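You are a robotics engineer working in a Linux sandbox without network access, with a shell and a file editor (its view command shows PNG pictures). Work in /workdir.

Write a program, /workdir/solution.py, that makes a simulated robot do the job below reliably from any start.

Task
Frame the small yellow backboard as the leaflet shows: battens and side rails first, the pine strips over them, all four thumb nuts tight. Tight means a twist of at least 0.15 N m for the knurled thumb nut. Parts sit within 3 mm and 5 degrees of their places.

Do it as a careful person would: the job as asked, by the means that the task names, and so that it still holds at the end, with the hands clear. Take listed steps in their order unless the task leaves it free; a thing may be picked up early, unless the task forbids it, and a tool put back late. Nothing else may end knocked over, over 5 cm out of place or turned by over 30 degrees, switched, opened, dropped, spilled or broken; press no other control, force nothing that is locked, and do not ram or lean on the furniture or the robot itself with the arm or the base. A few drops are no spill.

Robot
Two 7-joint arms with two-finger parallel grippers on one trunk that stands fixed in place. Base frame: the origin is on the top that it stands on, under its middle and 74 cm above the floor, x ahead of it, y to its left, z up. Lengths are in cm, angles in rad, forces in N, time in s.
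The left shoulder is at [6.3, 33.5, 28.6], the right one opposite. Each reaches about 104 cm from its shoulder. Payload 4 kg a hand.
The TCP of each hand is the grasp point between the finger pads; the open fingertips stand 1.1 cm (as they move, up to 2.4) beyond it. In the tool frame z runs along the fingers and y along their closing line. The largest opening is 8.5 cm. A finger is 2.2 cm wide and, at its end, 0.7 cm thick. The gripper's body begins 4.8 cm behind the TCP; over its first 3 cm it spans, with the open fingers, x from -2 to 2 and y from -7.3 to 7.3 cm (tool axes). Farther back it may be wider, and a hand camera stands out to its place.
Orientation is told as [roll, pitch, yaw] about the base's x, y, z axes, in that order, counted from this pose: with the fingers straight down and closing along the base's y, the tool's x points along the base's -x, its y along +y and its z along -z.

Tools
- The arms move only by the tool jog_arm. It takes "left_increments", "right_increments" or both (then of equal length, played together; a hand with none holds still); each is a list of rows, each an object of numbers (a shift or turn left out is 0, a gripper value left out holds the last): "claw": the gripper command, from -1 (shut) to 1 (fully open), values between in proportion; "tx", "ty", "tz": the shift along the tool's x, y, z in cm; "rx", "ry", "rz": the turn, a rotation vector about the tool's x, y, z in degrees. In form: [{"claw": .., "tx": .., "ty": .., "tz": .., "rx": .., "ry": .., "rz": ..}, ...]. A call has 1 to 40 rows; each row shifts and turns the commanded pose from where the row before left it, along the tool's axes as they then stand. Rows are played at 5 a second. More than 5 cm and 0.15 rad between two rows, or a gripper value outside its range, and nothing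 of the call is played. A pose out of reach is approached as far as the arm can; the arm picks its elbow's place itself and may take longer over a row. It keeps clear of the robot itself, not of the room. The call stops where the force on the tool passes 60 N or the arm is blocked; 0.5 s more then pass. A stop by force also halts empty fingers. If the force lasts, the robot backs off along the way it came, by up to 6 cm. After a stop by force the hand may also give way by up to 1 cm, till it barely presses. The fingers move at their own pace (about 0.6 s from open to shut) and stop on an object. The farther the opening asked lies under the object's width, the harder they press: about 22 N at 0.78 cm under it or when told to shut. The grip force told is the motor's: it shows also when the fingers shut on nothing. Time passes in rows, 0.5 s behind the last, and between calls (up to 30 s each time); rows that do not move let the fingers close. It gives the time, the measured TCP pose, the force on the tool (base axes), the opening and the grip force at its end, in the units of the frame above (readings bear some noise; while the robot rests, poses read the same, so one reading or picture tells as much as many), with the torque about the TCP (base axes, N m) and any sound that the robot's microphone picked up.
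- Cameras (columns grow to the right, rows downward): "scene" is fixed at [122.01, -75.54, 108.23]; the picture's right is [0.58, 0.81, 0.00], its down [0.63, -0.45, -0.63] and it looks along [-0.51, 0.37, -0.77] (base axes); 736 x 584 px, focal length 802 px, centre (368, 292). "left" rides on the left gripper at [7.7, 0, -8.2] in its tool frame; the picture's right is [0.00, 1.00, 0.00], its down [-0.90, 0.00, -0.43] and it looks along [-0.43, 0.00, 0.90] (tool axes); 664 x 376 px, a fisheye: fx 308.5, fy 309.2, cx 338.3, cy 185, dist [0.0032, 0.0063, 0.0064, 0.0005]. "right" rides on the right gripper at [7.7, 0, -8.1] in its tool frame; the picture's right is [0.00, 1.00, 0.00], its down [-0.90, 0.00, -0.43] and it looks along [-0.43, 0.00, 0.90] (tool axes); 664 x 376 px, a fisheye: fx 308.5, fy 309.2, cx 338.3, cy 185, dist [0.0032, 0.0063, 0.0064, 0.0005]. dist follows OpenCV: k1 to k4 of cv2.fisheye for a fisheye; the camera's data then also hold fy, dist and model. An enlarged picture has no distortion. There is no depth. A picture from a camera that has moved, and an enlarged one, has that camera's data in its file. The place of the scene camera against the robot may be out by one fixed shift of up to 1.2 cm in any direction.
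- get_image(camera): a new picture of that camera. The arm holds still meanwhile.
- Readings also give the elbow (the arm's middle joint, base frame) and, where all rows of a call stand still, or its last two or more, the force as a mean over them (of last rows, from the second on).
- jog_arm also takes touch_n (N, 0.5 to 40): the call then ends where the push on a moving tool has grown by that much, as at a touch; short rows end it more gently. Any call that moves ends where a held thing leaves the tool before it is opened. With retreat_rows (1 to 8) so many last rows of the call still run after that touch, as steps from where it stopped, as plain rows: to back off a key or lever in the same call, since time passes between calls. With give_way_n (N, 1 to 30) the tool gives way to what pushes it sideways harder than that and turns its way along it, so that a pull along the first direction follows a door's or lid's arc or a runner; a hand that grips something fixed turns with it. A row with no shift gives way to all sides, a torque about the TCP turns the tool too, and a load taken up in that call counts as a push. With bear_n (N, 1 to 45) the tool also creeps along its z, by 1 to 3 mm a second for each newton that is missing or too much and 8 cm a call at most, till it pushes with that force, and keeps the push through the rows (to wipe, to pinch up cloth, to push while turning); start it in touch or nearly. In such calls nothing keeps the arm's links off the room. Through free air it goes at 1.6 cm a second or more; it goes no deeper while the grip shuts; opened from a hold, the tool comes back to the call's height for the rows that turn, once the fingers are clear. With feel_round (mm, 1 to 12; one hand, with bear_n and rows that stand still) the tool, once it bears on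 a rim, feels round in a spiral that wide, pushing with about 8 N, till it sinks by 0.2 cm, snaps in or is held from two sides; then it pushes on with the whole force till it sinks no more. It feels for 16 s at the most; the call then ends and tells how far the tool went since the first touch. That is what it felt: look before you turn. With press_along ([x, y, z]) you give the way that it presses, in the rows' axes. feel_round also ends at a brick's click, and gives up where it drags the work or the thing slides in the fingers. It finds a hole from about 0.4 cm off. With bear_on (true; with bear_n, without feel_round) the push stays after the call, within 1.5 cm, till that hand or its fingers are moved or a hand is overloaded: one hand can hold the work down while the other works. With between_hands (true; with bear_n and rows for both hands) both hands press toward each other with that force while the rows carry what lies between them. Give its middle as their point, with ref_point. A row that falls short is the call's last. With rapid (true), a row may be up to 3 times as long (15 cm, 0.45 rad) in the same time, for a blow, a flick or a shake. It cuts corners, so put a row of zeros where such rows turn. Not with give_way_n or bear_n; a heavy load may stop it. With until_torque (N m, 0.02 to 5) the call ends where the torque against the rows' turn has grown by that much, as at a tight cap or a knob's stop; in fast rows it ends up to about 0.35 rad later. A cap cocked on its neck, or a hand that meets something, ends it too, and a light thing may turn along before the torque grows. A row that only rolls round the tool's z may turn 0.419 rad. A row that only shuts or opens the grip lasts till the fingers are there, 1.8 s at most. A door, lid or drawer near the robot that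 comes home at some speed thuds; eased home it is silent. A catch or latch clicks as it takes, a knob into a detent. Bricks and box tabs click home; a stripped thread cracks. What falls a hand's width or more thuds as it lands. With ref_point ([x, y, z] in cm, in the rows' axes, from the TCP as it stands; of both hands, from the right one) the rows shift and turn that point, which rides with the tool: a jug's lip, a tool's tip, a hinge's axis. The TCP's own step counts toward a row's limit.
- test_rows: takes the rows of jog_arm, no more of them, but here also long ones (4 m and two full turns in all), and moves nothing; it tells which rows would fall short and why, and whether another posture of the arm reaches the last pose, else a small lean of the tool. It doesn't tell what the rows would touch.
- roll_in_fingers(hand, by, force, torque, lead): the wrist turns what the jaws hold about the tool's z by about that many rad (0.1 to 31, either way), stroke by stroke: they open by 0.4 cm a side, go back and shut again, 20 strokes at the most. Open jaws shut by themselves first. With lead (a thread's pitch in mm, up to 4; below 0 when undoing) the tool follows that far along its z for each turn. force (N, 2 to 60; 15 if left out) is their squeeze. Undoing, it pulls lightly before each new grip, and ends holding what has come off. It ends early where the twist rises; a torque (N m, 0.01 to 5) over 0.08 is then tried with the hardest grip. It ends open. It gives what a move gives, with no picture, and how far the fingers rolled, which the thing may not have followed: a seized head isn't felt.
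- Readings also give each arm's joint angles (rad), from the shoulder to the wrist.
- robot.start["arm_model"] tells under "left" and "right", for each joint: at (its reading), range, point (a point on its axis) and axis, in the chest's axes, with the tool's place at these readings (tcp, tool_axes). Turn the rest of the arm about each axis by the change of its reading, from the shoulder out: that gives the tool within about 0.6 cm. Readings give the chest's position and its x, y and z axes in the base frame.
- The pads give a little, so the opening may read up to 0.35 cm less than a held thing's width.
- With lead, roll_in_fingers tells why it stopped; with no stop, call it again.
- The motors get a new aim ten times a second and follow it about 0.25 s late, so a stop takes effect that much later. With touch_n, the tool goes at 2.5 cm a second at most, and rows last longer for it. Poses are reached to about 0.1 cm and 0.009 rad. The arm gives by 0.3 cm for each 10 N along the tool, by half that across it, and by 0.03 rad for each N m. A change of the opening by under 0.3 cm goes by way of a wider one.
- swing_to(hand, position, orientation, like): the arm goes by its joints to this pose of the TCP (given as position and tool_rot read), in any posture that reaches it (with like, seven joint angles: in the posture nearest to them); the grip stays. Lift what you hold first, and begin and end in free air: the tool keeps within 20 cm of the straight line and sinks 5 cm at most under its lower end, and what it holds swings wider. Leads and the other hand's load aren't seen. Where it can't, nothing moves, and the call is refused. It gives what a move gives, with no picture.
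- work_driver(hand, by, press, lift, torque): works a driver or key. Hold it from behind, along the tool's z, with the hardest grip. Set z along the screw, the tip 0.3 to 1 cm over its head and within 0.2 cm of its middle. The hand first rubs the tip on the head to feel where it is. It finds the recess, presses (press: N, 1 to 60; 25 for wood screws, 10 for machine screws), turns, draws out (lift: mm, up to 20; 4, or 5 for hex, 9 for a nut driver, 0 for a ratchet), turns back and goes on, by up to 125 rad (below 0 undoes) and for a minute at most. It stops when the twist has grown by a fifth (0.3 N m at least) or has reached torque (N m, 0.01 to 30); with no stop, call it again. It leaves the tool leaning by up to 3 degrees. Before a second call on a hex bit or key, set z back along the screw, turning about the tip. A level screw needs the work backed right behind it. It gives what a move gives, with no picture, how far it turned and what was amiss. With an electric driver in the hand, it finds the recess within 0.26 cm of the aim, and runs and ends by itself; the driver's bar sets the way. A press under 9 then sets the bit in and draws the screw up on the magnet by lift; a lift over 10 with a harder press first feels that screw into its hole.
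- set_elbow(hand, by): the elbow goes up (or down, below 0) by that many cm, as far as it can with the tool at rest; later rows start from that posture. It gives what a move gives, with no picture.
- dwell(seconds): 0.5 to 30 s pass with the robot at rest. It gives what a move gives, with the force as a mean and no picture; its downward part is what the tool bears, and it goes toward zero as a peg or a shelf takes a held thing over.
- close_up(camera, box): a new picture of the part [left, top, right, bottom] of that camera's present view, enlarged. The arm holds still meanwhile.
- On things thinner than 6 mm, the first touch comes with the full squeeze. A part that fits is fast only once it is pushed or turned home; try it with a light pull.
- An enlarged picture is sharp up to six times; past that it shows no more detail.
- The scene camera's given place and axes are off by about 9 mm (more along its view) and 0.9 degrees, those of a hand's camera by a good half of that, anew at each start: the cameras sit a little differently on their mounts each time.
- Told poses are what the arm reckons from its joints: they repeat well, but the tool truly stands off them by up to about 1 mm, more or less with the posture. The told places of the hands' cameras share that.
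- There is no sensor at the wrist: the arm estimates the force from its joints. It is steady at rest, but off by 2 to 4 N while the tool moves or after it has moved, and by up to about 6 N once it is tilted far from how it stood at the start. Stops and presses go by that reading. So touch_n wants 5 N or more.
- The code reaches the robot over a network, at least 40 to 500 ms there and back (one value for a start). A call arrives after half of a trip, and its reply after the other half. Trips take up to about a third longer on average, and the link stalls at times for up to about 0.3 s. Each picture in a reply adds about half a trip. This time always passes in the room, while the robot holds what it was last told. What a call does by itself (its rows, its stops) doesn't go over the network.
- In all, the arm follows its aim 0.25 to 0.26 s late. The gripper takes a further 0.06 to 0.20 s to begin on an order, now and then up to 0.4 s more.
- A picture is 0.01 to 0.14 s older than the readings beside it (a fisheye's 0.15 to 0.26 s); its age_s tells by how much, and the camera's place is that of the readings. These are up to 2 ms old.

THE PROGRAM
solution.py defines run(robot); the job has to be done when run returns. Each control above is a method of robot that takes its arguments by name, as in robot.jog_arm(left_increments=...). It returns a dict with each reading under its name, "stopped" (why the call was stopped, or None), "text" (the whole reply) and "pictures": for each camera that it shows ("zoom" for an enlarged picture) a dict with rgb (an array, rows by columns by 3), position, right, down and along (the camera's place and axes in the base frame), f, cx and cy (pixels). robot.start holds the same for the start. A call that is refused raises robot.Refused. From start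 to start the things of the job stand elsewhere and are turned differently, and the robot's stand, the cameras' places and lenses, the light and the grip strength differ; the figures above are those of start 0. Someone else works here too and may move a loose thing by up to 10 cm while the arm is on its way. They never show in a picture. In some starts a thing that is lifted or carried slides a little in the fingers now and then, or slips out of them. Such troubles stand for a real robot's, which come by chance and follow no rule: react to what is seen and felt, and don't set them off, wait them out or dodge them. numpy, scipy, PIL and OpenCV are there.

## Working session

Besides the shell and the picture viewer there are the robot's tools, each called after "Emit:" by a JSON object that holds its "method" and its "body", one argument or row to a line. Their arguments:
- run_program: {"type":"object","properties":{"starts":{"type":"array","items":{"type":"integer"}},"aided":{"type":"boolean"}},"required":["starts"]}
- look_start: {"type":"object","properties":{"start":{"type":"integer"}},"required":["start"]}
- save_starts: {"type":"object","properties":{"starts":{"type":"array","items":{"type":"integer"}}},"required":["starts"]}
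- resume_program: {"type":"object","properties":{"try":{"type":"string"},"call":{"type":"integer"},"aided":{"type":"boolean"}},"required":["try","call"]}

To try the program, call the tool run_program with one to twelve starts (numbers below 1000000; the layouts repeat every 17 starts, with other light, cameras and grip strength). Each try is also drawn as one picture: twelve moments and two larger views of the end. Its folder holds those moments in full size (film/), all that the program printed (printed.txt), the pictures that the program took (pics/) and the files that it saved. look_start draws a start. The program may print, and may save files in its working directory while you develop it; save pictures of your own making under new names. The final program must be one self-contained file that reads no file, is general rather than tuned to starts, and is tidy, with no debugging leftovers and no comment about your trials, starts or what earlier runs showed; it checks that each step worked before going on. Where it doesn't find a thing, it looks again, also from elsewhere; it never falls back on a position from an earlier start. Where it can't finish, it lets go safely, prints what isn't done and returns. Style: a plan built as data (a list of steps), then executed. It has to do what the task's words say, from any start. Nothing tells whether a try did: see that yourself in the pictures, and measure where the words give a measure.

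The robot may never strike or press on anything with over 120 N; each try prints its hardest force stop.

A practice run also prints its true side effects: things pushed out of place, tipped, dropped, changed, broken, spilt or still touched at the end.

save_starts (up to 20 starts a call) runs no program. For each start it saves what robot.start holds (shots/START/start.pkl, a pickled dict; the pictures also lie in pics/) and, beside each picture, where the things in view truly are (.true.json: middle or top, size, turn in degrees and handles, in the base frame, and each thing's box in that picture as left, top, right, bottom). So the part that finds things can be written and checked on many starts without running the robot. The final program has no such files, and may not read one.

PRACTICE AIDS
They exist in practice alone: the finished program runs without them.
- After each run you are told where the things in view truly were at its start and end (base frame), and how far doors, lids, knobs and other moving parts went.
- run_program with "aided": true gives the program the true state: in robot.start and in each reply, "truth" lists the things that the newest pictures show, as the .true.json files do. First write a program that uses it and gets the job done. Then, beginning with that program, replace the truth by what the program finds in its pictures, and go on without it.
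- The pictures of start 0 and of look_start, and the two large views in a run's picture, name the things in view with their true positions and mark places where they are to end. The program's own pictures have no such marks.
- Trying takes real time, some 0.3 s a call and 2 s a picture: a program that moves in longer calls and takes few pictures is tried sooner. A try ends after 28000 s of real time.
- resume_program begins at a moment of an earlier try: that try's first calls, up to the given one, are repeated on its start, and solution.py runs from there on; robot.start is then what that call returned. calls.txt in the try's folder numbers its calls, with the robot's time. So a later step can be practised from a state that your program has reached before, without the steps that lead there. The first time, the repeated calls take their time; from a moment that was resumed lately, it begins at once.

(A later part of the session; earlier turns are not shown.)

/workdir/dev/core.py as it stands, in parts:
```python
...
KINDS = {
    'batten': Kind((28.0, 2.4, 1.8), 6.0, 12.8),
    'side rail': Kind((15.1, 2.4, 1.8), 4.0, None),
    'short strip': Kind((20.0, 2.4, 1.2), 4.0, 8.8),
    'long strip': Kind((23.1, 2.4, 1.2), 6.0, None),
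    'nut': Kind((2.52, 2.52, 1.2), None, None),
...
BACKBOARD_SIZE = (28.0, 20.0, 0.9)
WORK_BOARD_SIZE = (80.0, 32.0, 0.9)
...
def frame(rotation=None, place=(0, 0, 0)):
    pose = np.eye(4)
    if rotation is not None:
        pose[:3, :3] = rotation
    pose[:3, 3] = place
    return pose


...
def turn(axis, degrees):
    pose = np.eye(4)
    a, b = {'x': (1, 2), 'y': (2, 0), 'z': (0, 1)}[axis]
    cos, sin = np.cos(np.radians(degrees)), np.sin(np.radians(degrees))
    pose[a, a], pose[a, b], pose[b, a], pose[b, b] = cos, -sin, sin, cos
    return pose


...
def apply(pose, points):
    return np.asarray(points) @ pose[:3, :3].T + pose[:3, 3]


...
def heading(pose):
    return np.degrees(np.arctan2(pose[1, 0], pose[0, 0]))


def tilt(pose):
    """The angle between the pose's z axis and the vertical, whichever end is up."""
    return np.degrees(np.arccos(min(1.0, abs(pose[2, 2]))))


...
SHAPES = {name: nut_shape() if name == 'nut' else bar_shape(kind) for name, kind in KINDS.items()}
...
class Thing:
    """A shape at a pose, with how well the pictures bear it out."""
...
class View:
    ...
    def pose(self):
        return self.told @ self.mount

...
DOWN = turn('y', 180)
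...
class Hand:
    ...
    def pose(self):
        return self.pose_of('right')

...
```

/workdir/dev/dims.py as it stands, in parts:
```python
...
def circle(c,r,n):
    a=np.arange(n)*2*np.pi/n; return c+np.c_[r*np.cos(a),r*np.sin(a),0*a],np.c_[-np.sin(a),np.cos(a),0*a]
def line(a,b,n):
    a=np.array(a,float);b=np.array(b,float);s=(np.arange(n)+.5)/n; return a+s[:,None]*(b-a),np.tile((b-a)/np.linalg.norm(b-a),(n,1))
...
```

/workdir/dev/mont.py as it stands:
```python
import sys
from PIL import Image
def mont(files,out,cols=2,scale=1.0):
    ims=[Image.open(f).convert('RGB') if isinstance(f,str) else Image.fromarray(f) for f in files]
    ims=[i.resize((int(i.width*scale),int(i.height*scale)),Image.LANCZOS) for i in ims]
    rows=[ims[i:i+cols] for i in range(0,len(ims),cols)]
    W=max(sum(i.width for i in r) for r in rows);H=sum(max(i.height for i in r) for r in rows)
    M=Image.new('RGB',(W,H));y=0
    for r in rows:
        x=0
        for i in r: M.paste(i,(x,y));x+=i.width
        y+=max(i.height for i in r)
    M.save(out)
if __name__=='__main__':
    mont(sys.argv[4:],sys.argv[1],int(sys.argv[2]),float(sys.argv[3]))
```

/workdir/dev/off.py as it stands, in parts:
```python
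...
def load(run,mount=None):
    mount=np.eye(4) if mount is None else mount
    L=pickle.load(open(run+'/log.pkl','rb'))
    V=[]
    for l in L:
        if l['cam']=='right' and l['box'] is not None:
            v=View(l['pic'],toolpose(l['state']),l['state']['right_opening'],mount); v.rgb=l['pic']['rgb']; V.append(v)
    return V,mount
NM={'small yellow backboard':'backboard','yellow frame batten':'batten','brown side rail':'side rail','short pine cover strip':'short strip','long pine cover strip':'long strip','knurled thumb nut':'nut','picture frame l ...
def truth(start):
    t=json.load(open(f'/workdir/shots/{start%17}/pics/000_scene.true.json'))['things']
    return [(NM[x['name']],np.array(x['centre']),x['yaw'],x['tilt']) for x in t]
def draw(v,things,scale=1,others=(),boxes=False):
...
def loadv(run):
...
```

```bash
cd /workdir; cat dev/v4.py; grep -n -B6 -A3 "UNSEEN" runs/016_start77/out.txt runs/016_start80/out.txt | cut -c1-230
```

```text
from off import *
import re
ims=[];C=[]
for r in ('016_start70','016_start77','016_start80','016_start79','013_start57','013_start58'):
    V=loadv(r); pic=None
    for l in open(f'/workdir/runs/{r}/out.txt'):
        m=re.search(r'PIC (\d+)',l)
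        if m: pic=int(m[1])
        if l.startswith(' held before'): bef=l
        if l.startswith(' held [') and ('UNSEEN' in l or re.search(r',-[56]\d\.\d,',l)) and len(ims)<10 and abs(float(re.search(r'rot\[(.*?),',l)[1]))<5:
            v=V[pic]; im=v.rgb.copy(); cv2.putText(im,f'{r[4:]}:{pic}',(5,30),0,1,(255,0,0),2); ims.append(im); print(r,pic,bef.strip(),'|',l.strip())
mont(ims,'m0.png',4,0.55)
runs/016_start77/out.txt-313-   #221 jog_2  [92.48,-25.57,4.] yaw227.7 l36.1 r4.9 d72 F[3.,1.,1.] Mz0.09 o2.48 q[-0.1,1.4,-0.5,0.3,0.1,0.9,1.] t326/495 
runs/016_start77/out.txt-314-   #222 jog_7  [92.46,-25.55,5.06] yaw227.7 l36.0 r5.0 d72 F[1.,1.,-2.] Mz-0.07 o2.48 q[-0.1,1.4,-0.5,0.3,0.1,0.9,1.] t328/500 
runs/016_start77/out.txt-315-   #223 jog_4  [92.51,-25.51,6.83] yaw227.7 l36.0 r5.0 d72 F[1.,2.,-2.] Mz-0.18 o2.48 q[-0.1,1.4,-0.5,0.3,0.1,1.,0.9] t330/502 
runs/016_start77/out.txt-316-   #224 jog_1  [92.51,-25.55,6.83] yaw227.7 l36.0 r5.0 d72 F[2.,2.,-1.] Mz-0.18 o2.48 q[-0.1,1.4,-0.5,0.3,0.1,1.,0.9] t331/503 
runs/016_start77/out.txt-317-   #225 PIC 38
runs/016_start77/out.txt-318- held before [-0.83,0.06,2.33] rot[0.2,-39.8,-0.2]
runs/016_start77/out.txt:319: held [-0.83,0.06,2.33] rot[0.2,-39.8,-0.2] UNSEEN handy=False
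runs/016_start77/out.txt-320-   #227 jog_11  [73.37,-20.94,6.54] yaw269.9 l39.9 r0.0 d68 F[4.,-1.,-2.] Mz0.25 o2.48 q[-0.3,1.3,-0.8,0.8,0.,1.2,1.6] t334/508 
runs/016_start77/out.txt-321-   #228 jog_8 {'touch_n': 6.0} [73.59,-20.78,4.11] yaw269.9 l39.9 r0.0 d68 F[0.,3.,3.] Mz0.09 o2.48 q[-0.3,1.4,-0.7,0.8,0.,1.2,1.7] t336/511 
runs/016_start77/out.txt-322-   #229 jog_2  [73.59,-20.78,3.92] yaw269.9 l39.9 r0.0 d68 F[1.,0.,-2.] Mz0.01 o3.84 q[-0.3,1.4,-0.7,0.8,0.,1.2,1.7] t337/513 
--
runs/016_start80/out.txt-296-   #208 jog_2  [89.77,-19.68,4.1] yaw251.2 l40.1 r10.4 d72 F[0.,1.,2.] Mz-0.19 o2.44 q[-0.1,1.5,-0.7,0.4,0.1,1.,1.3] t357/512 
runs/016_start80/out.txt-297-   #209 jog_6  [89.75,-19.7,5.29] yaw251.2 l40.1 r10.3 d72 F[-2.,0.,-1.] Mz-0.24 o2.44 q[-0.1,1.5,-0.7,0.4,0.1,1.,1.3] t359/515 
runs/016_start80/out.txt-298-   #210 jog_4  [89.65,-19.62,6.97] yaw251.1 l40.0 r10.2 d72 F[1.,0.,0.] Mz0.23 o2.44 q[-0.1,1.4,-0.7,0.4,0.1,1.,1.3] t360/517 
runs/016_start80/out.txt-299-   #211 jog_1  [89.68,-19.63,7.02] yaw251.2 l40.1 r10.3 d72 F[1.,-1.,-1.] Mz0.21 o2.44 q[-0.1,1.4,-0.7,0.4,0.1,1.,1.3] t362/518 
runs/016_start80/out.txt-300-   #212 PIC 36
runs/016_start80/out.txt-301- held before [-0.79,-0.12,2.55] rot[0.1,-39.9,0.1]
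runs/016_start80/out.txt:302: held [-0.79,-0.12,2.55] rot[0.1,-39.9,0.1] UNSEEN handy=False
runs/016_start80/out.txt-303-   #214 jog_9  [73.4,-21.18,6.58] yaw255.1 l40.0 r-0.1 d63 F[0.,2.,-1.] Mz-0.05 o2.44 q[-0.4,1.2,-0.8,1.1,0.1,0.9,1.4] t365/523 
runs/016_start80/out.txt-304-   #215 jog_7 {'touch_n': 6.0} [73.4,-21.18,4.25] yaw255.1 l39.9 r0.7 d62 F[-1.,-1.,2.] Mz0.16 o2.44 q[-0.4,1.3,-0.8,1.1,0.1,0.8,1.4] t367/526 
runs/016_start80/out.txt-305-   #216 jog_2  [73.44,-21.19,4.1] yaw255.1 l39.9 r0.7 d62 F[0.,0.,0.] Mz0.21 o3.81 q[-0.4,1.3,-0.8,1.1,0.1,0.8,1.4] t369/530 
```

```bash
cd /workdir/dev; cat > v6.py <<'E'
from off import *
ims=[]
for r,pic,a,b in (('016_start77',38,[-0.83,0.06,2.33],[0.2,-39.8,-0.2]),('016_start80',36,[-0.79,-0.12,2.55],[0.1,-39.9,0.1])):
    v=loadv(r)[pic]
    held=frame(Rotation.from_rotvec(np.radians(b)).as_matrix(),a)@DOWN
    t=Thing('long strip',SHAPES['long strip'],v.tool@held)
    ims.append(draw(v,[t],1.2))
    tr=pickle.load(open(f'/workdir/runs/{r}/views.pkl','rb'))[pic]['truth']
    for x in (tr['things'] if isinstance(tr,dict) else tr):
        if 'strip' in x['name']: print(x['name'],x['centre'],x['yaw'],x['tilt'])
    print(t.pose.round(2),heading(t.pose),tilt(t.pose))
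mont(ims,'m0.png',2,1)
E
python v6.py
```

```text
short pine cover strip [39.2, -12.6, 4.2] 90.0 0
short pine cover strip [64.9, -12.5, 4.2] 90.0 0
long pine cover strip [52.0, -3.7, 4.2] -180.0 0
long pine cover strip [93.0, -25.1, 4.3] 48.0 5
[[-7.100e-01  7.100e-01 -0.000e+00  9.317e+01]
 [-7.000e-01 -7.100e-01  9.000e-02 -2.522e+01]
 [ 6.000e-02  7.000e-02  1.000e+00  4.470e+00]
 [ 0.000e+00  0.000e+00  0.000e+00  1.000e+00]] -135.24010672763103 5.394621909838376
short pine cover strip [55.4, -27.0, 4.2] -2.0 0
short pine cover strip [56.2, -1.4, 4.2] 178.0 0
long pine cover strip [47.0, -13.9, 4.2] -92.0 0
long pine cover strip [90.4, -18.7, 4.4] 69.0 1
[[-4.300e-01  8.900e-01 -1.300e-01  9.033e+01]
 [-9.000e-01 -4.300e-01  5.000e-02 -1.877e+01]
 [-1.000e-02  1.300e-01  9.900e-01  4.580e+00]
 [ 0.000e+00  0.000e+00  0.000e+00  1.000e+00]] -115.45757288305343 7.77318735275085
```

View /workdir/dev/m0.png

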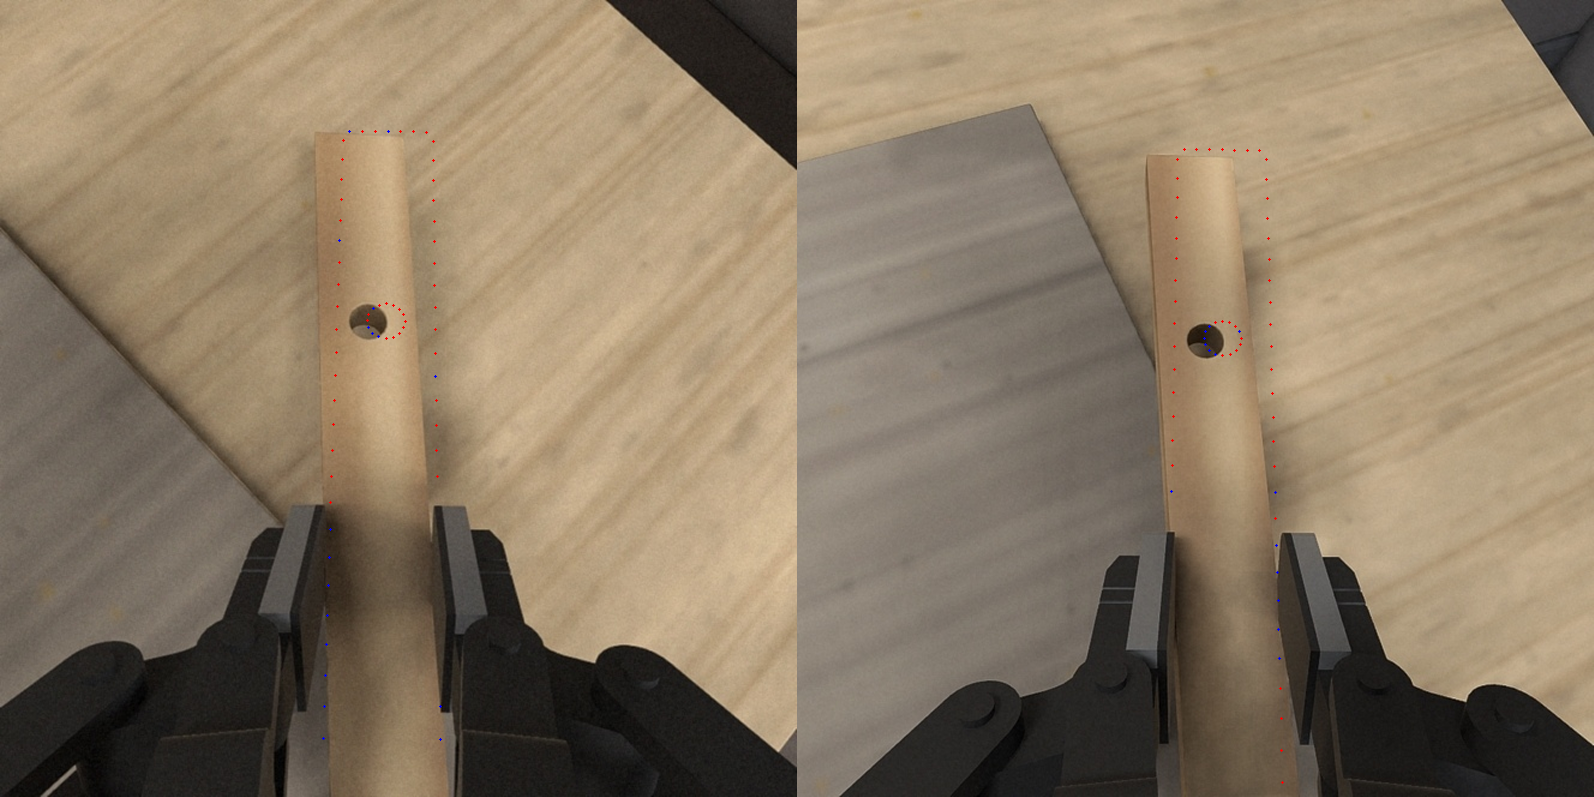

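```bash
cd /workdir/dev; cat sk.py; python sk.py 2>&1 | tail -40; cat > p1.py <<'E'
from off import *
ims=[]
for s in range(17):
    im=np.full((400,400,3),255,np.uint8); S=10
    px=lambda p:(int((p[0]-70)*S),int((2-p[1])*S))
    for r in (72.7,100.8): cv2.circle(im,px((6,-33)),int(r*S),(200,200,200),1)
    cv2.line(im,px((70,-37.5)),px((110,-37.5)),(0,0,0),1)
    for k,c,y,t in truth(s):
        size={'work':WORK_BOARD_SIZE,'backboard':BACKBOARD_SIZE}.get(k) or (KINDS[k].size if k in KINDS else None)
        if size is None: continue
        P=apply(frame(place=c)@turn('z',y),np.array([(-1,-1,0),(1,-1,0),(1,1,0),(-1,1,0)])*np.array(size)/2)
        cv2.polylines(im,[np.array([px(p) for p in P])],True,(255,0,0) if k in KINDS else (0,0,255),1)
        if k in KINDS and c[0]>85: cv2.putText(im,f'z{c[2]} T{t}',px(c),0,.45,(0,0,0),1)
    cv2.putText(im,f'L{s}',(5,20),0,.7,(0,0,0),2); ims.append(im)
mont(ims,'m0.png',6,0.8)
E
python p1.py
```

```text
import re,glob,sys
for f in sorted(glob.glob('/workdir/runs/01[1-9]_*/out.txt')+glob.glob('/workdir/runs/02*/out.txt')):
    L=open(f).read().split('\n'); g=None
    for i,l in enumerate(L):
        if l.startswith(' grasp'): g=l
        elif g and (l.startswith(' held [') or '!! pick' in l or '!! measure' in l):
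            m=re.search(r'skew(-?\d+)',g)
            if m and abs(int(m[1]))>4 and 'nut' not in g: print(f.split('/')[3],re.sub(r' c[\d.]+ \[.*?\]| s0\.\d+| grasp ','',g),'=>',l[:75])
            g=None
012_start53 long strip[92.48,-14.11,1.37] h106.0 T10 -> yaw219.5 l52.9 r-14.1 d72 o8.5 skew-54 x-3.0 =>  held [-3.02,0.02,-1.63] rot[0.6,-59.6,-0.6] s0.79 handy=False
012_start53 long strip[10.41,-15.2,1.19] h90.9 T90 -> yaw265.9 l-20.0 r0.0 d30 o3.2 skew-5 x0.3 =>  held [0.22,0.01,2.62] rot[88.9,15.8,-16.] UNSEEN handy=False
012_start58 long strip[92.6,-13.82,1.21] h75.6 T10 -> yaw219.3 l52.8 r-13.4 d72 o5.5 skew-25 x1.0 =>  held [0.89,0.01,5.27] rot[-0.1,-60.1,0.] UNSEEN handy=False
012_start66 short strip[95.84,-13.07,1.01] h110.4 T7 -> yaw168.9 l52.9 r4.0 d72 o8.5 skew55 x-1.0 =>  held [-0.36,0.05,2.06] rot[0.,-56.8,-0.5] s0.78 handy=False
013_start57 long strip[98.51,-14.43,0.57] h99.8 T0 -> yaw214.8 l60.0 r0.0 d72 o8.5 skew-65 x0.8 =>  held [1.73,0.01,6.63] rot[0.3,-63.9,0.2] s0.66 handy=False
013_start58 long strip[92.57,-13.87,1.14] h75.7 T10 -> yaw218.9 l53.2 r-13.9 d72 o5.5 skew-25 x-0.2 =>  held [-0.14,-0.02,3.58] rot[-0.1,-60.2,-0.2] UNSEEN handy=False
013_start60 long strip[11.38,-14.85,1.38] h80.0 T15 -> yaw250.0 l-15.5 r5.3 d28 o4.4 skew-8 x0.2 =>  !! pick stopped in row 26 (left hand): the arm was blocked (hand on the ot
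013_start60 long strip[11.39,-14.84,1.37] h80.0 T15 -> yaw53.2 l53.4 r-25.6 d47 o4.4 skew-5 x-1.0 =>  !! pick stopped in row 4 (right hand): the arm was blocked (forearm on the
016_start70 long strip[10.41,-15.25,1.19] h90.8 T90 -> yaw265.8 l-20.0 r-0.0 d30 o3.2 skew-5 x0.3 =>  held [0.22,-0.1,2.66] rot[-88.9,15.6,15.5] UNSEEN handy=False
016_start70 long strip[92.36,-14.26,1.41] h105.8 T10 -> yaw219.5 l52.8 r-13.8 d73 o8.5 skew-54 x-2.0 =>  !! pick the fingers missed the long strip
016_start70 long strip[95.14,-14.19,0.57] h85.6 T0 -> yaw225.7 l50.0 r0.1 d73 o6.2 skew-40 x-2.4 =>  !! pick the fingers missed the long strip
016_start70 long strip[95.4,-14.41,0.66] h81.2 T0 -> yaw226.4 l50.5 r0.3 d73 o6.3 skew-35 x-1.0 =>  !! pick the fingers missed the long strip
016_start70 long strip[97.13,-15.59,0.56] h78.3 T0 -> yaw223.4 l60.0 r0.0 d72 o6.3 skew-35 x-1.2 =>  !! pick the fingers missed the long strip
016_start70 long strip[97.98,-16.01,0.57] h67.1 T0 -> yaw237.1 l60.0 r10.0 d72 o4.0 skew-19 x-0.0 =>  held [-0.1,0.18,3.44] rot[0.1,-60.2,0.3] UNSEEN handy=False
016_start77 long strip[93.1,-25.23,1.4] h51.2 T6 -> yaw227.9 l36.2 r4.9 d72 o4.2 skew-6 x-0.7 =>  held [-0.83,0.06,2.33] rot[0.2,-39.8,-0.2] UNSEEN handy=False
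016_start79 short strip[85.53,-21.57,1.47] h93.4 T0 -> yaw83.4 l-20.1 r-10.0 d73 o4.0 skew-13 x0.2 =>  held [0.12,0.05,2.77] rot[-1.3,19.8,-1.1] s0.79 handy=False
016_start79 long strip[90.43,-16.06,1.47] h91.5 T0 -> yaw241.5 l60.0 r-0.0 d72 o5.8 skew-30 x-1.2 =>  held [-1.07,-0.01,1.92] rot[0.2,-60.1,0.] s0.87 handy=False
016_start80 long strip[90.39,-18.83,1.47] h-104.1 T0 -> yaw250.9 l40.0 r10.0 d72 o4.4 skew-11 x-0.8 =>  held [-0.79,-0.12,2.55] rot[0.1,-39.9,0.1] UNSEEN handy=False
```

View /workdir/dev/m0.png

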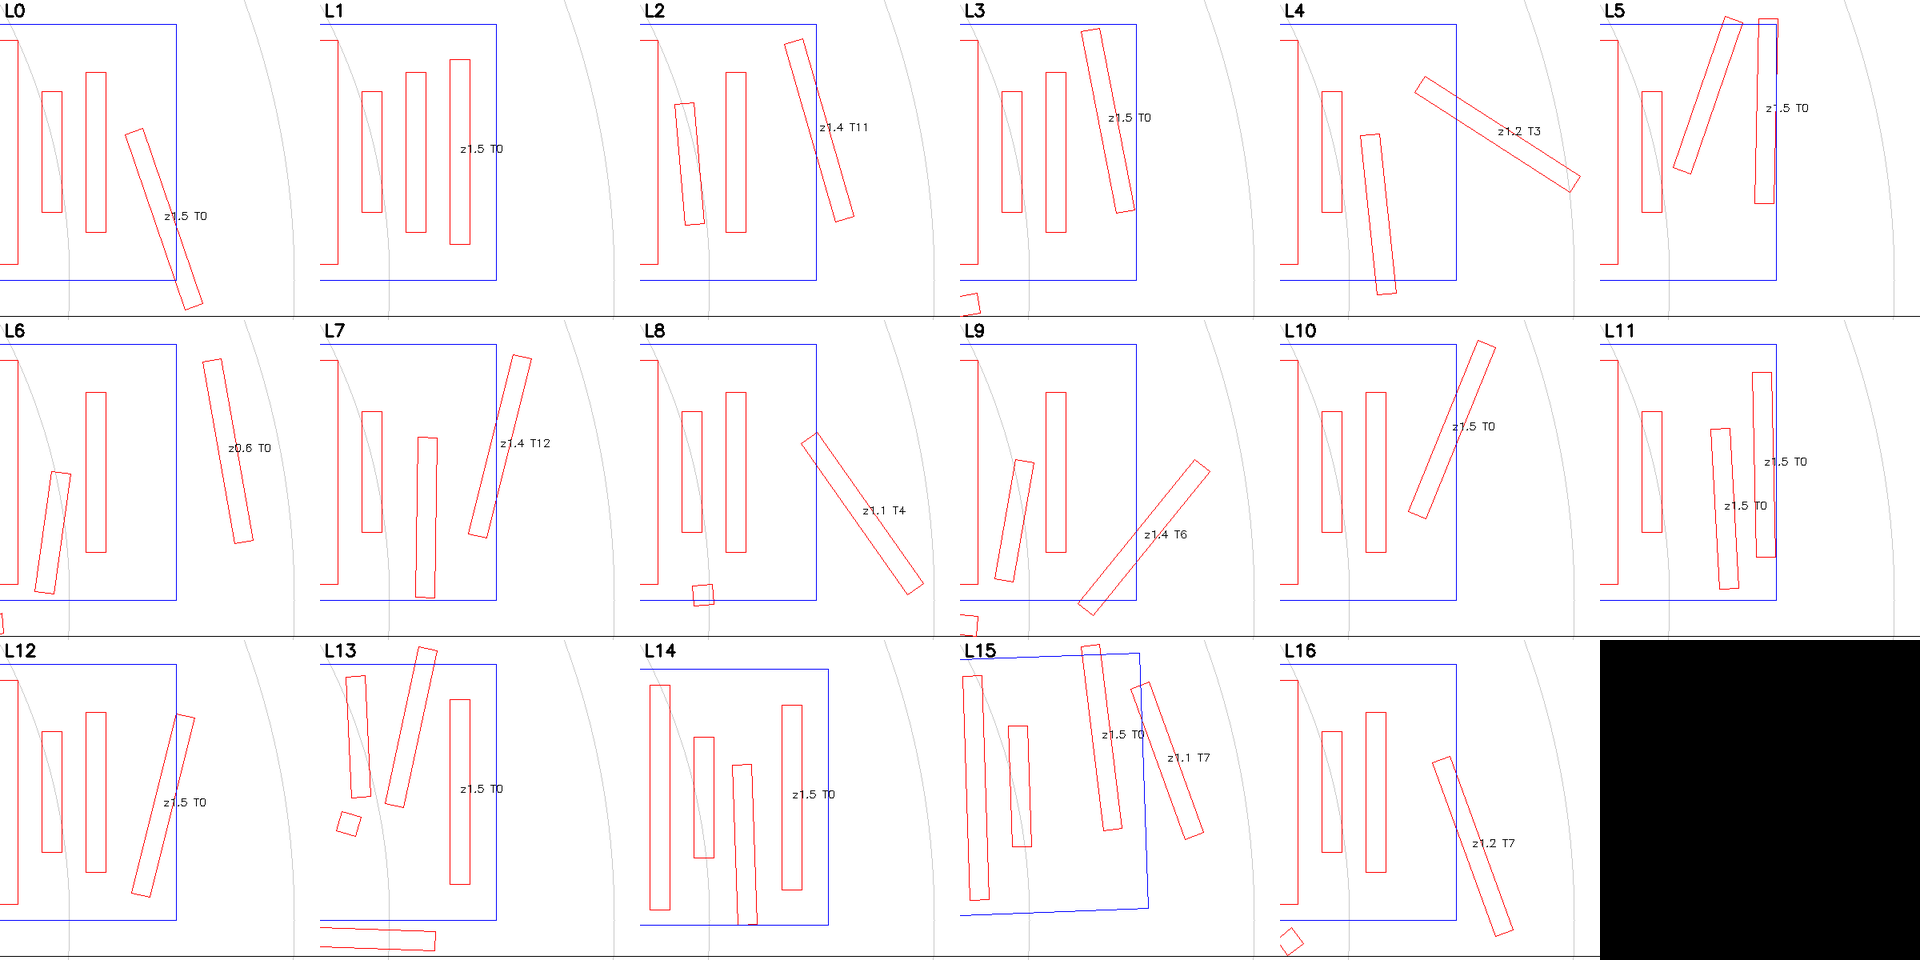

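```bash
cd /workdir; grep -n -E "STEP|!!|NO GRASP|DRAG|grasp nut|recheck|GHOST|MISSED" runs/016_start79/out.txt | sed -n '/STEP 8/,$p' | cut -c1-190 | head -90
```

```text
352:=== STEP 8 fit nut attempt 0 after call 248
353: grasp nut[46.79,-35.8,0.55] h-0.4 T0 s0.91 -> c0.0 [46.79,-35.8,2.6] yaw135.0 l0.0 r0.0 d41 o3.7 skew-0 x0.0
357: recheck nut[46.76,-35.77,0.6] h-0.4 T0 s0.96
359: grasp nut[46.76,-35.77,0.6] h-0.4 T0 s0.96 -> c0.0 [46.76,-35.77,2.65] yaw120.0 l-0.0 r0.0 d41 o4.3 skew0 x-0.0
370: !! line_up the part slipped out of the fingers
371: !! carry_out the part slipped out of the fingers
372:=== STEP 8 fit nut attempt 1 after call 261
412: grasp nut[44.38,-27.74,1.49] h-0.1 T0 s0.94 -> c0.0 [44.38,-27.74,3.54] yaw90.0 l0.0 r0.0 d39 o4.3 skew0 x0.0
416: recheck nut[44.35,-27.73,1.47] h-0.1 T0 s0.96
418: grasp nut[44.35,-27.73,1.47] h-0.1 T0 s0.96 -> c0.0 [44.35,-27.73,3.52] yaw90.0 l-0.0 r-0.0 d39 o4.3 skew0 x0.0
442: !! overlook the arm fell short
443: !! sight the arm fell short
444: !! carry_out the arm fell short
445:=== STEP 8 fit nut attempt 2 after call 315
466:=== STEP 9 fit nut attempt 0 after call 331
467: grasp nut[63.62,-31.36,1.49] h-3.4 T0 s0.94 -> c0.0 [63.62,-31.36,3.54] yaw165.0 l-0.0 r-0.0 d58 o4.3 skew0 x0.0
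471: recheck nut[63.63,-31.38,1.47] h-3.3 T0 s0.95
473: grasp nut[63.63,-31.38,1.47] h-3.3 T0 s0.95 -> c0.0 [63.63,-31.38,3.52] yaw165.0 l-0.0 r-0.0 d58 o4.3 skew0 x0.0
503:=== STEP 10 fit nut attempt 0 after call 358
504: grasp nut[56.56,-36.13,0.59] h-0.3 T0 s0.94 -> c0.0 [56.56,-36.13,2.64] yaw150.0 l0.0 r0.0 d51 o3.7 skew0 x-0.0
508: recheck nut[56.55,-36.13,0.59] h-0.5 T0 s0.94
510: grasp nut[56.55,-36.13,0.59] h-0.5 T0 s0.94 -> c0.0 [56.55,-36.13,2.64] yaw150.0 l0.0 r0.0 d51 o3.7 skew0 x0.0
534: !! overlook the arm fell short
535: !! sight the arm fell short
536: !! carry_out the arm fell short
537:=== STEP 10 fit nut attempt 1 after call 381
558:=== STEP 11 fit nut attempt 0 after call 397
559: NO GRASP nut[11.27,-17.98,1.05] h-115.5 T44 s0.78
567: recheck nut[11.31,-18.03,1.06] h-112.5 T44 s0.85
569: NO GRASP nut[11.31,-18.03,1.06] h-112.5 T44 s0.85
570: DRAG nut[11.31,-18.03,1.06] h-112.5 T44 s0.85 by [0.25,0.43,0.] at [12.32,-17.1,4.99] yaw210.0 l-20.0 r0.0 d27
576: NO GRASP nut[11.56,-17.6,1.06] h-112.5 T44 s0.85
583: recheck nut[11.18,-18.02,1.] h-112.9 T39 s0.90
585: NO GRASP nut[11.18,-18.02,1.] h-112.9 T39 s0.90
586: DRAG nut[11.18,-18.02,1.] h-112.9 T39 s0.90 by [0.35,0.35,0.] at [11.89,-17.61,4.88] yaw210.0 l-20.0 r0.0 d26
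592: NO GRASP nut[11.53,-17.67,1.] h-112.9 T39 s0.90
599: recheck nut[11.07,-18.03,0.82] h-116.0 T25 s0.88
601: NO GRASP nut[11.07,-18.03,0.82] h-116.0 T25 s0.88
602: DRAG nut[11.07,-18.03,0.82] h-116.0 T25 s0.88 by [0.35,0.35,0.] at [11.78,-17.62,4.53] yaw210.0 l-20.0 r0.0 d26
607: NO GRASP nut[11.42,-17.67,0.82] h-116.0 T25 s0.88
614: recheck nut[10.97,-18.05,0.81] h-116.8 T23 s0.88
616: NO GRASP nut[10.97,-18.05,0.81] h-116.8 T23 s0.88
617: DRAG nut[10.97,-18.05,0.81] h-116.8 T23 s0.88 by [0.13,0.48,0.] at [11.84,-17.06,4.48] yaw210.0 l-20.0 r0.0 d26
622: NO GRASP nut[11.1,-17.57,0.81] h-116.8 T23 s0.88
629: recheck nut[11.,-18.07,0.81] h-124.1 T24 s0.63
631: !! pick there is no way to take the nut
632: !! carry_out there is no way to take the nut
633:=== STEP 11 fit nut attempt 1 after call 446
668: MISSED nut[39.2,-6.1,5.9] yaw6.0 T0
669: MISSED nut[39.4,-23.7,5.9] yaw-63.0 T0
670: MISSED nut[64.8,-5.9,5.9] yaw-147.0 T0
671: NO GRASP nut[10.94,-18.08,0.81] h-53.5 T23 s0.90
678: recheck nut[10.98,-18.13,0.81] h-53.4 T23 s0.73
680: NO GRASP nut[10.98,-18.13,0.81] h-53.4 T23 s0.73
681: DRAG nut[10.98,-18.13,0.81] h-53.4 T23 s0.73 by [0.13,0.48,0.] at [11.85,-17.14,4.49] yaw210.0 l-20.0 r0.0 d26
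687: NO GRASP nut[11.11,-17.65,0.81] h-53.4 T23 s0.73
694: recheck nut[10.98,-18.18,0.83] h-58.6 T26 s0.77
696: NO GRASP nut[10.98,-18.18,0.83] h-58.6 T26 s0.77
697: DRAG nut[10.98,-18.18,0.83] h-58.6 T26 s0.77 by [0.35,0.35,0.] at [12.11,-17.34,4.55] yaw210.0 l-20.0 r0.0 d26
702: NO GRASP nut[11.33,-17.82,0.83] h-58.6 T26 s0.77
709: recheck nut[10.98,-18.18,0.83] h-58.4 T26 s0.86
711: NO GRASP nut[10.98,-18.18,0.83] h-58.4 T26 s0.86
712: DRAG nut[10.98,-18.18,0.83] h-58.4 T26 s0.86 by [0.35,0.35,0.] at [12.11,-17.35,4.54] yaw210.0 l-20.0 r0.0 d26
717: NO GRASP nut[11.33,-17.83,0.83] h-58.4 T26 s0.86
724: recheck nut[10.92,-18.17,0.8] h-57.0 T22 s0.78
726: NO GRASP nut[10.92,-18.17,0.8] h-57.0 T22 s0.78
727: DRAG nut[10.92,-18.17,0.8] h-57.0 T22 s0.78 by [0.13,0.48,0.] at [11.78,-17.18,4.47] yaw210.0 l-20.0 r0.0 d26
732: NO GRASP nut[11.04,-17.69,0.8] h-57.0 T22 s0.78
739: recheck nut[10.93,-18.2,0.82] h-53.5 T25 s0.77
741: !! pick there is no way to take the nut
742: !! carry_out there is no way to take the nut
743:=== STEP 11 fit nut attempt 2 after call 522
779: MISSED nut[39.2,-6.1,5.9] yaw6.0 T0
780: MISSED nut[39.4,-23.7,5.9] yaw-63.0 T0
781: MISSED nut[64.8,-5.9,5.9] yaw-147.0 T0
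782: NO GRASP nut[10.85,-18.18,0.82] h-127.4 T26 s0.90
789: recheck nut[10.93,-18.2,0.82] h-127.5 T26 s0.79
791: NO GRASP nut[10.93,-18.2,0.82] h-127.5 T26 s0.79
792: DRAG nut[10.93,-18.2,0.82] h-127.5 T26 s0.79 by [0.13,0.48,0.] at [11.79,-17.21,4.54] yaw210.0 l-20.0 r0.0 d26
797: NO GRASP nut[11.06,-17.71,0.82] h-127.5 T26 s0.79
804: recheck nut[11.06,-17.71,0.82] h-127.5 T26 s0.00
806: NO GRASP nut[10.92,-18.29,0.83] h-128.4 T26 s0.83
807: DRAG nut[10.92,-18.29,0.83] h-128.4 T26 s0.83 by [0.35,0.35,0.] at [12.05,-17.45,4.56] yaw210.0 l-20.0 r0.0 d26
812: NO GRASP nut[11.27,-17.93,0.83] h-128.4 T26 s0.83
819: recheck nut[10.84,-18.33,0.81] h-129.9 T25 s0.80
821: NO GRASP nut[10.84,-18.33,0.81] h-129.9 T25 s0.80
822: DRAG nut[10.84,-18.33,0.81] h-129.9 T25 s0.80 by [0.25,0.43,0.] at [11.85,-17.4,4.52] yaw210.0 l-20.0 r0.0 d26
827: NO GRASP nut[11.09,-17.89,0.81] h-129.9 T25 s0.80
834: recheck nut[10.82,-18.35,0.81] h-133.4 T23 s0.73
836: NO GRASP nut[10.82,-18.35,0.81] h-133.4 T23 s0.73
```

```bash
cd /workdir; grep -n -E "STEP|!!|NO GRASP|DRAG|grasp nut|recheck|GHOST| held \[|set down" runs/016_start79/out.txt | awk -F: '$1>836' | cut -c1-190 | head -40; cd dev; cat > p2.py <<'E'
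from off import *
ims=[]
for s in range(17):
    im=np.full((460,400,3),255,np.uint8); S=10
    px=lambda p:(int((p[0]+4)*S),int((4-p[1])*S))
    for r in (5,26): cv2.circle(im,px((6,-33)),int(r*S),(200,200,200),1)
    cv2.circle(im,px((0,0)),60,(200,200,200),1)
    cv2.line(im,px((-10,-37.5)),px((110,-37.5)),(0,0,0),1)
    for k,c,y,t in truth(s):
        size={'work':WORK_BOARD_SIZE,'backboard':BACKBOARD_SIZE}.get(k) or (KINDS[k].size if k in KINDS else None)
        if size is None: continue
        P=apply(frame(place=c)@turn('z',y),np.array([(-1,-1,0),(1,-1,0),(1,1,0),(-1,1,0)])*np.array(size)/2)
        if k=='nut': cv2.circle(im,px(c),13,(0,150,0),1)
        else: cv2.polylines(im,[np.array([px(p) for p in P])],True,(255,0,0) if k in KINDS else (0,0,255),1)
        if k in KINDS and (c[0]<20 or t>3): cv2.putText(im,f'z{c[2]} T{t}',px(c),0,.45,(0,0,0),1)
        if k=='nut' and (t>3 or c[0]<20): print(s,c,y,t)
    cv2.putText(im,f'L{s}',(5,20),0,.7,(0,0,0),2); ims.append(im)
mont(ims,'m0.png',6,0.8)
E
python p2.py
```

```text
837: DRAG nut[10.82,-18.35,0.81] h-133.4 T23 s0.73 by [0.25,0.43,0.] at [11.83,-17.42,4.49] yaw210.0 l-20.0 r0.0 d26
842: NO GRASP nut[11.07,-17.92,0.81] h-133.4 T23 s0.73
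849: recheck nut[10.82,-18.48,0.8] h-136.1 T23 s0.85
851: !! pick there is no way to take the nut
852: !! carry_out there is no way to take the nut
853:=== STEP 11 fit nut attempt 3 after call 598
891: NO GRASP nut[10.76,-18.49,0.8] h0.9 T22 s0.87
898: recheck nut[10.82,-18.49,0.8] h6.0 T22 s0.85
900: NO GRASP nut[10.82,-18.49,0.8] h6.0 T22 s0.85
901: DRAG nut[10.82,-18.49,0.8] h6.0 T22 s0.85 by [0.25,0.43,0.] at [11.83,-17.56,4.47] yaw210.0 l-20.0 r0.0 d26
907: NO GRASP nut[11.07,-18.06,0.8] h6.0 T22 s0.85
914: recheck nut[10.73,-18.57,0.62] h6.2 T0 s0.93
916: grasp nut[10.73,-18.57,0.62] h6.2 T0 s0.93 -> c4.2 [11.08,-18.48,2.93] yaw195.0 l-30.0 r0.0 d27 o4.3 skew0 x0.8
924: !! pick the part slipped out of the fingers
925: !! carry_out the part slipped out of the fingers
926:=== STEP 11 fit nut attempt 4 after call 652
967: NO GRASP nut[10.83,-18.38,0.81] h-88.1 T24 s0.85
974: recheck nut[10.93,-18.43,0.81] h-87.9 T24 s0.83
976: NO GRASP nut[10.93,-18.43,0.81] h-87.9 T24 s0.83
977: DRAG nut[10.93,-18.43,0.81] h-87.9 T24 s0.83 by [0.35,0.35,0.] at [12.06,-17.59,4.5] yaw210.0 l-20.0 r0.0 d26
983: NO GRASP nut[11.28,-18.08,0.81] h-87.9 T24 s0.83
990: recheck nut[10.78,-18.76,0.64] h-88.5 T0 s0.93
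992: grasp nut[10.78,-18.76,0.64] h-88.5 T0 s0.93 -> c4.2 [11.13,-18.67,2.94] yaw195.0 l-30.0 r0.0 d27 o4.3 skew0 x0.8
1002: held [0.97,0.01,1.96] rot[-19.7,26.5,-74.8] s0.84 handy=False
1007: set down nut[17.92,-6.51,1.5] h-73.0 T0 s0.93
1008: grasp nut[17.92,-6.51,1.5] h-73.0 T0 s0.93 -> c0.0 [17.92,-6.51,3.55] yaw225.0 l-0.0 r0.0 d30 o4.3 skew0 x0.0
1012: recheck nut[17.69,-6.63,1.46] h-72.9 T0 s0.94
1014: grasp nut[17.69,-6.63,1.46] h-72.9 T0 s0.94 -> c0.0 [17.69,-6.63,3.51] yaw225.0 l-0.0 r0.0 d29 o4.3 skew-0 x0.0
1023: held [-0.06,-0.02,2.] rot[1.2,1.5,-62.2] s0.94 handy=True
1025: !! line_up the part slipped out of the fingers
1026: !! carry_out the part slipped out of the fingers
1027:=== STEP 11 fit nut attempt 5 after call 728
1067: grasp nut[50.28,-18.25,2.39] h-1.7 T0 s0.96 -> c0.0 [50.28,-18.25,4.44] yaw120.0 l-0.0 r0.0 d47 o4.3 skew0 x0.0
1071: recheck nut[50.28,-18.26,2.4] h-1.6 T0 s0.97
1073: grasp nut[50.28,-18.26,2.4] h-1.6 T0 s0.97 -> c0.0 [50.28,-18.26,4.45] yaw120.0 l-0.0 r-0.0 d47 o4.3 skew0 x0.0
1082: held [-0.04,-0.01,2.04] rot[-0.6,0.6,-58.4] s0.92 handy=True
1087: held [0.01,-0.01,2.05] rot[-0.9,0.8,-58.4] s0.87 handy=True
3 [ 41.6 -33.6   1.1] -163.0 51
3 [ 61.8 -34.3   1.2] 0.0 90
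7 [ 46.6 -33.7   1.1] -173.0 53
7 [ 41.8 -34.2   1.2] -175.0 90
9 [ 46.7 -34.2   1.2] -176.0 90
9 [ 62.9 -33.7   1.1] 101.0 47
11 [ 11.3 -18.    1.1] 180.0 45
12 [ 12.1 -18.    1.5] 92.0 0
14 [ 63.6 -34.5   0.8] -64.0 26
15 [ 39.6 -34.4   0.8] 74.0 24
```

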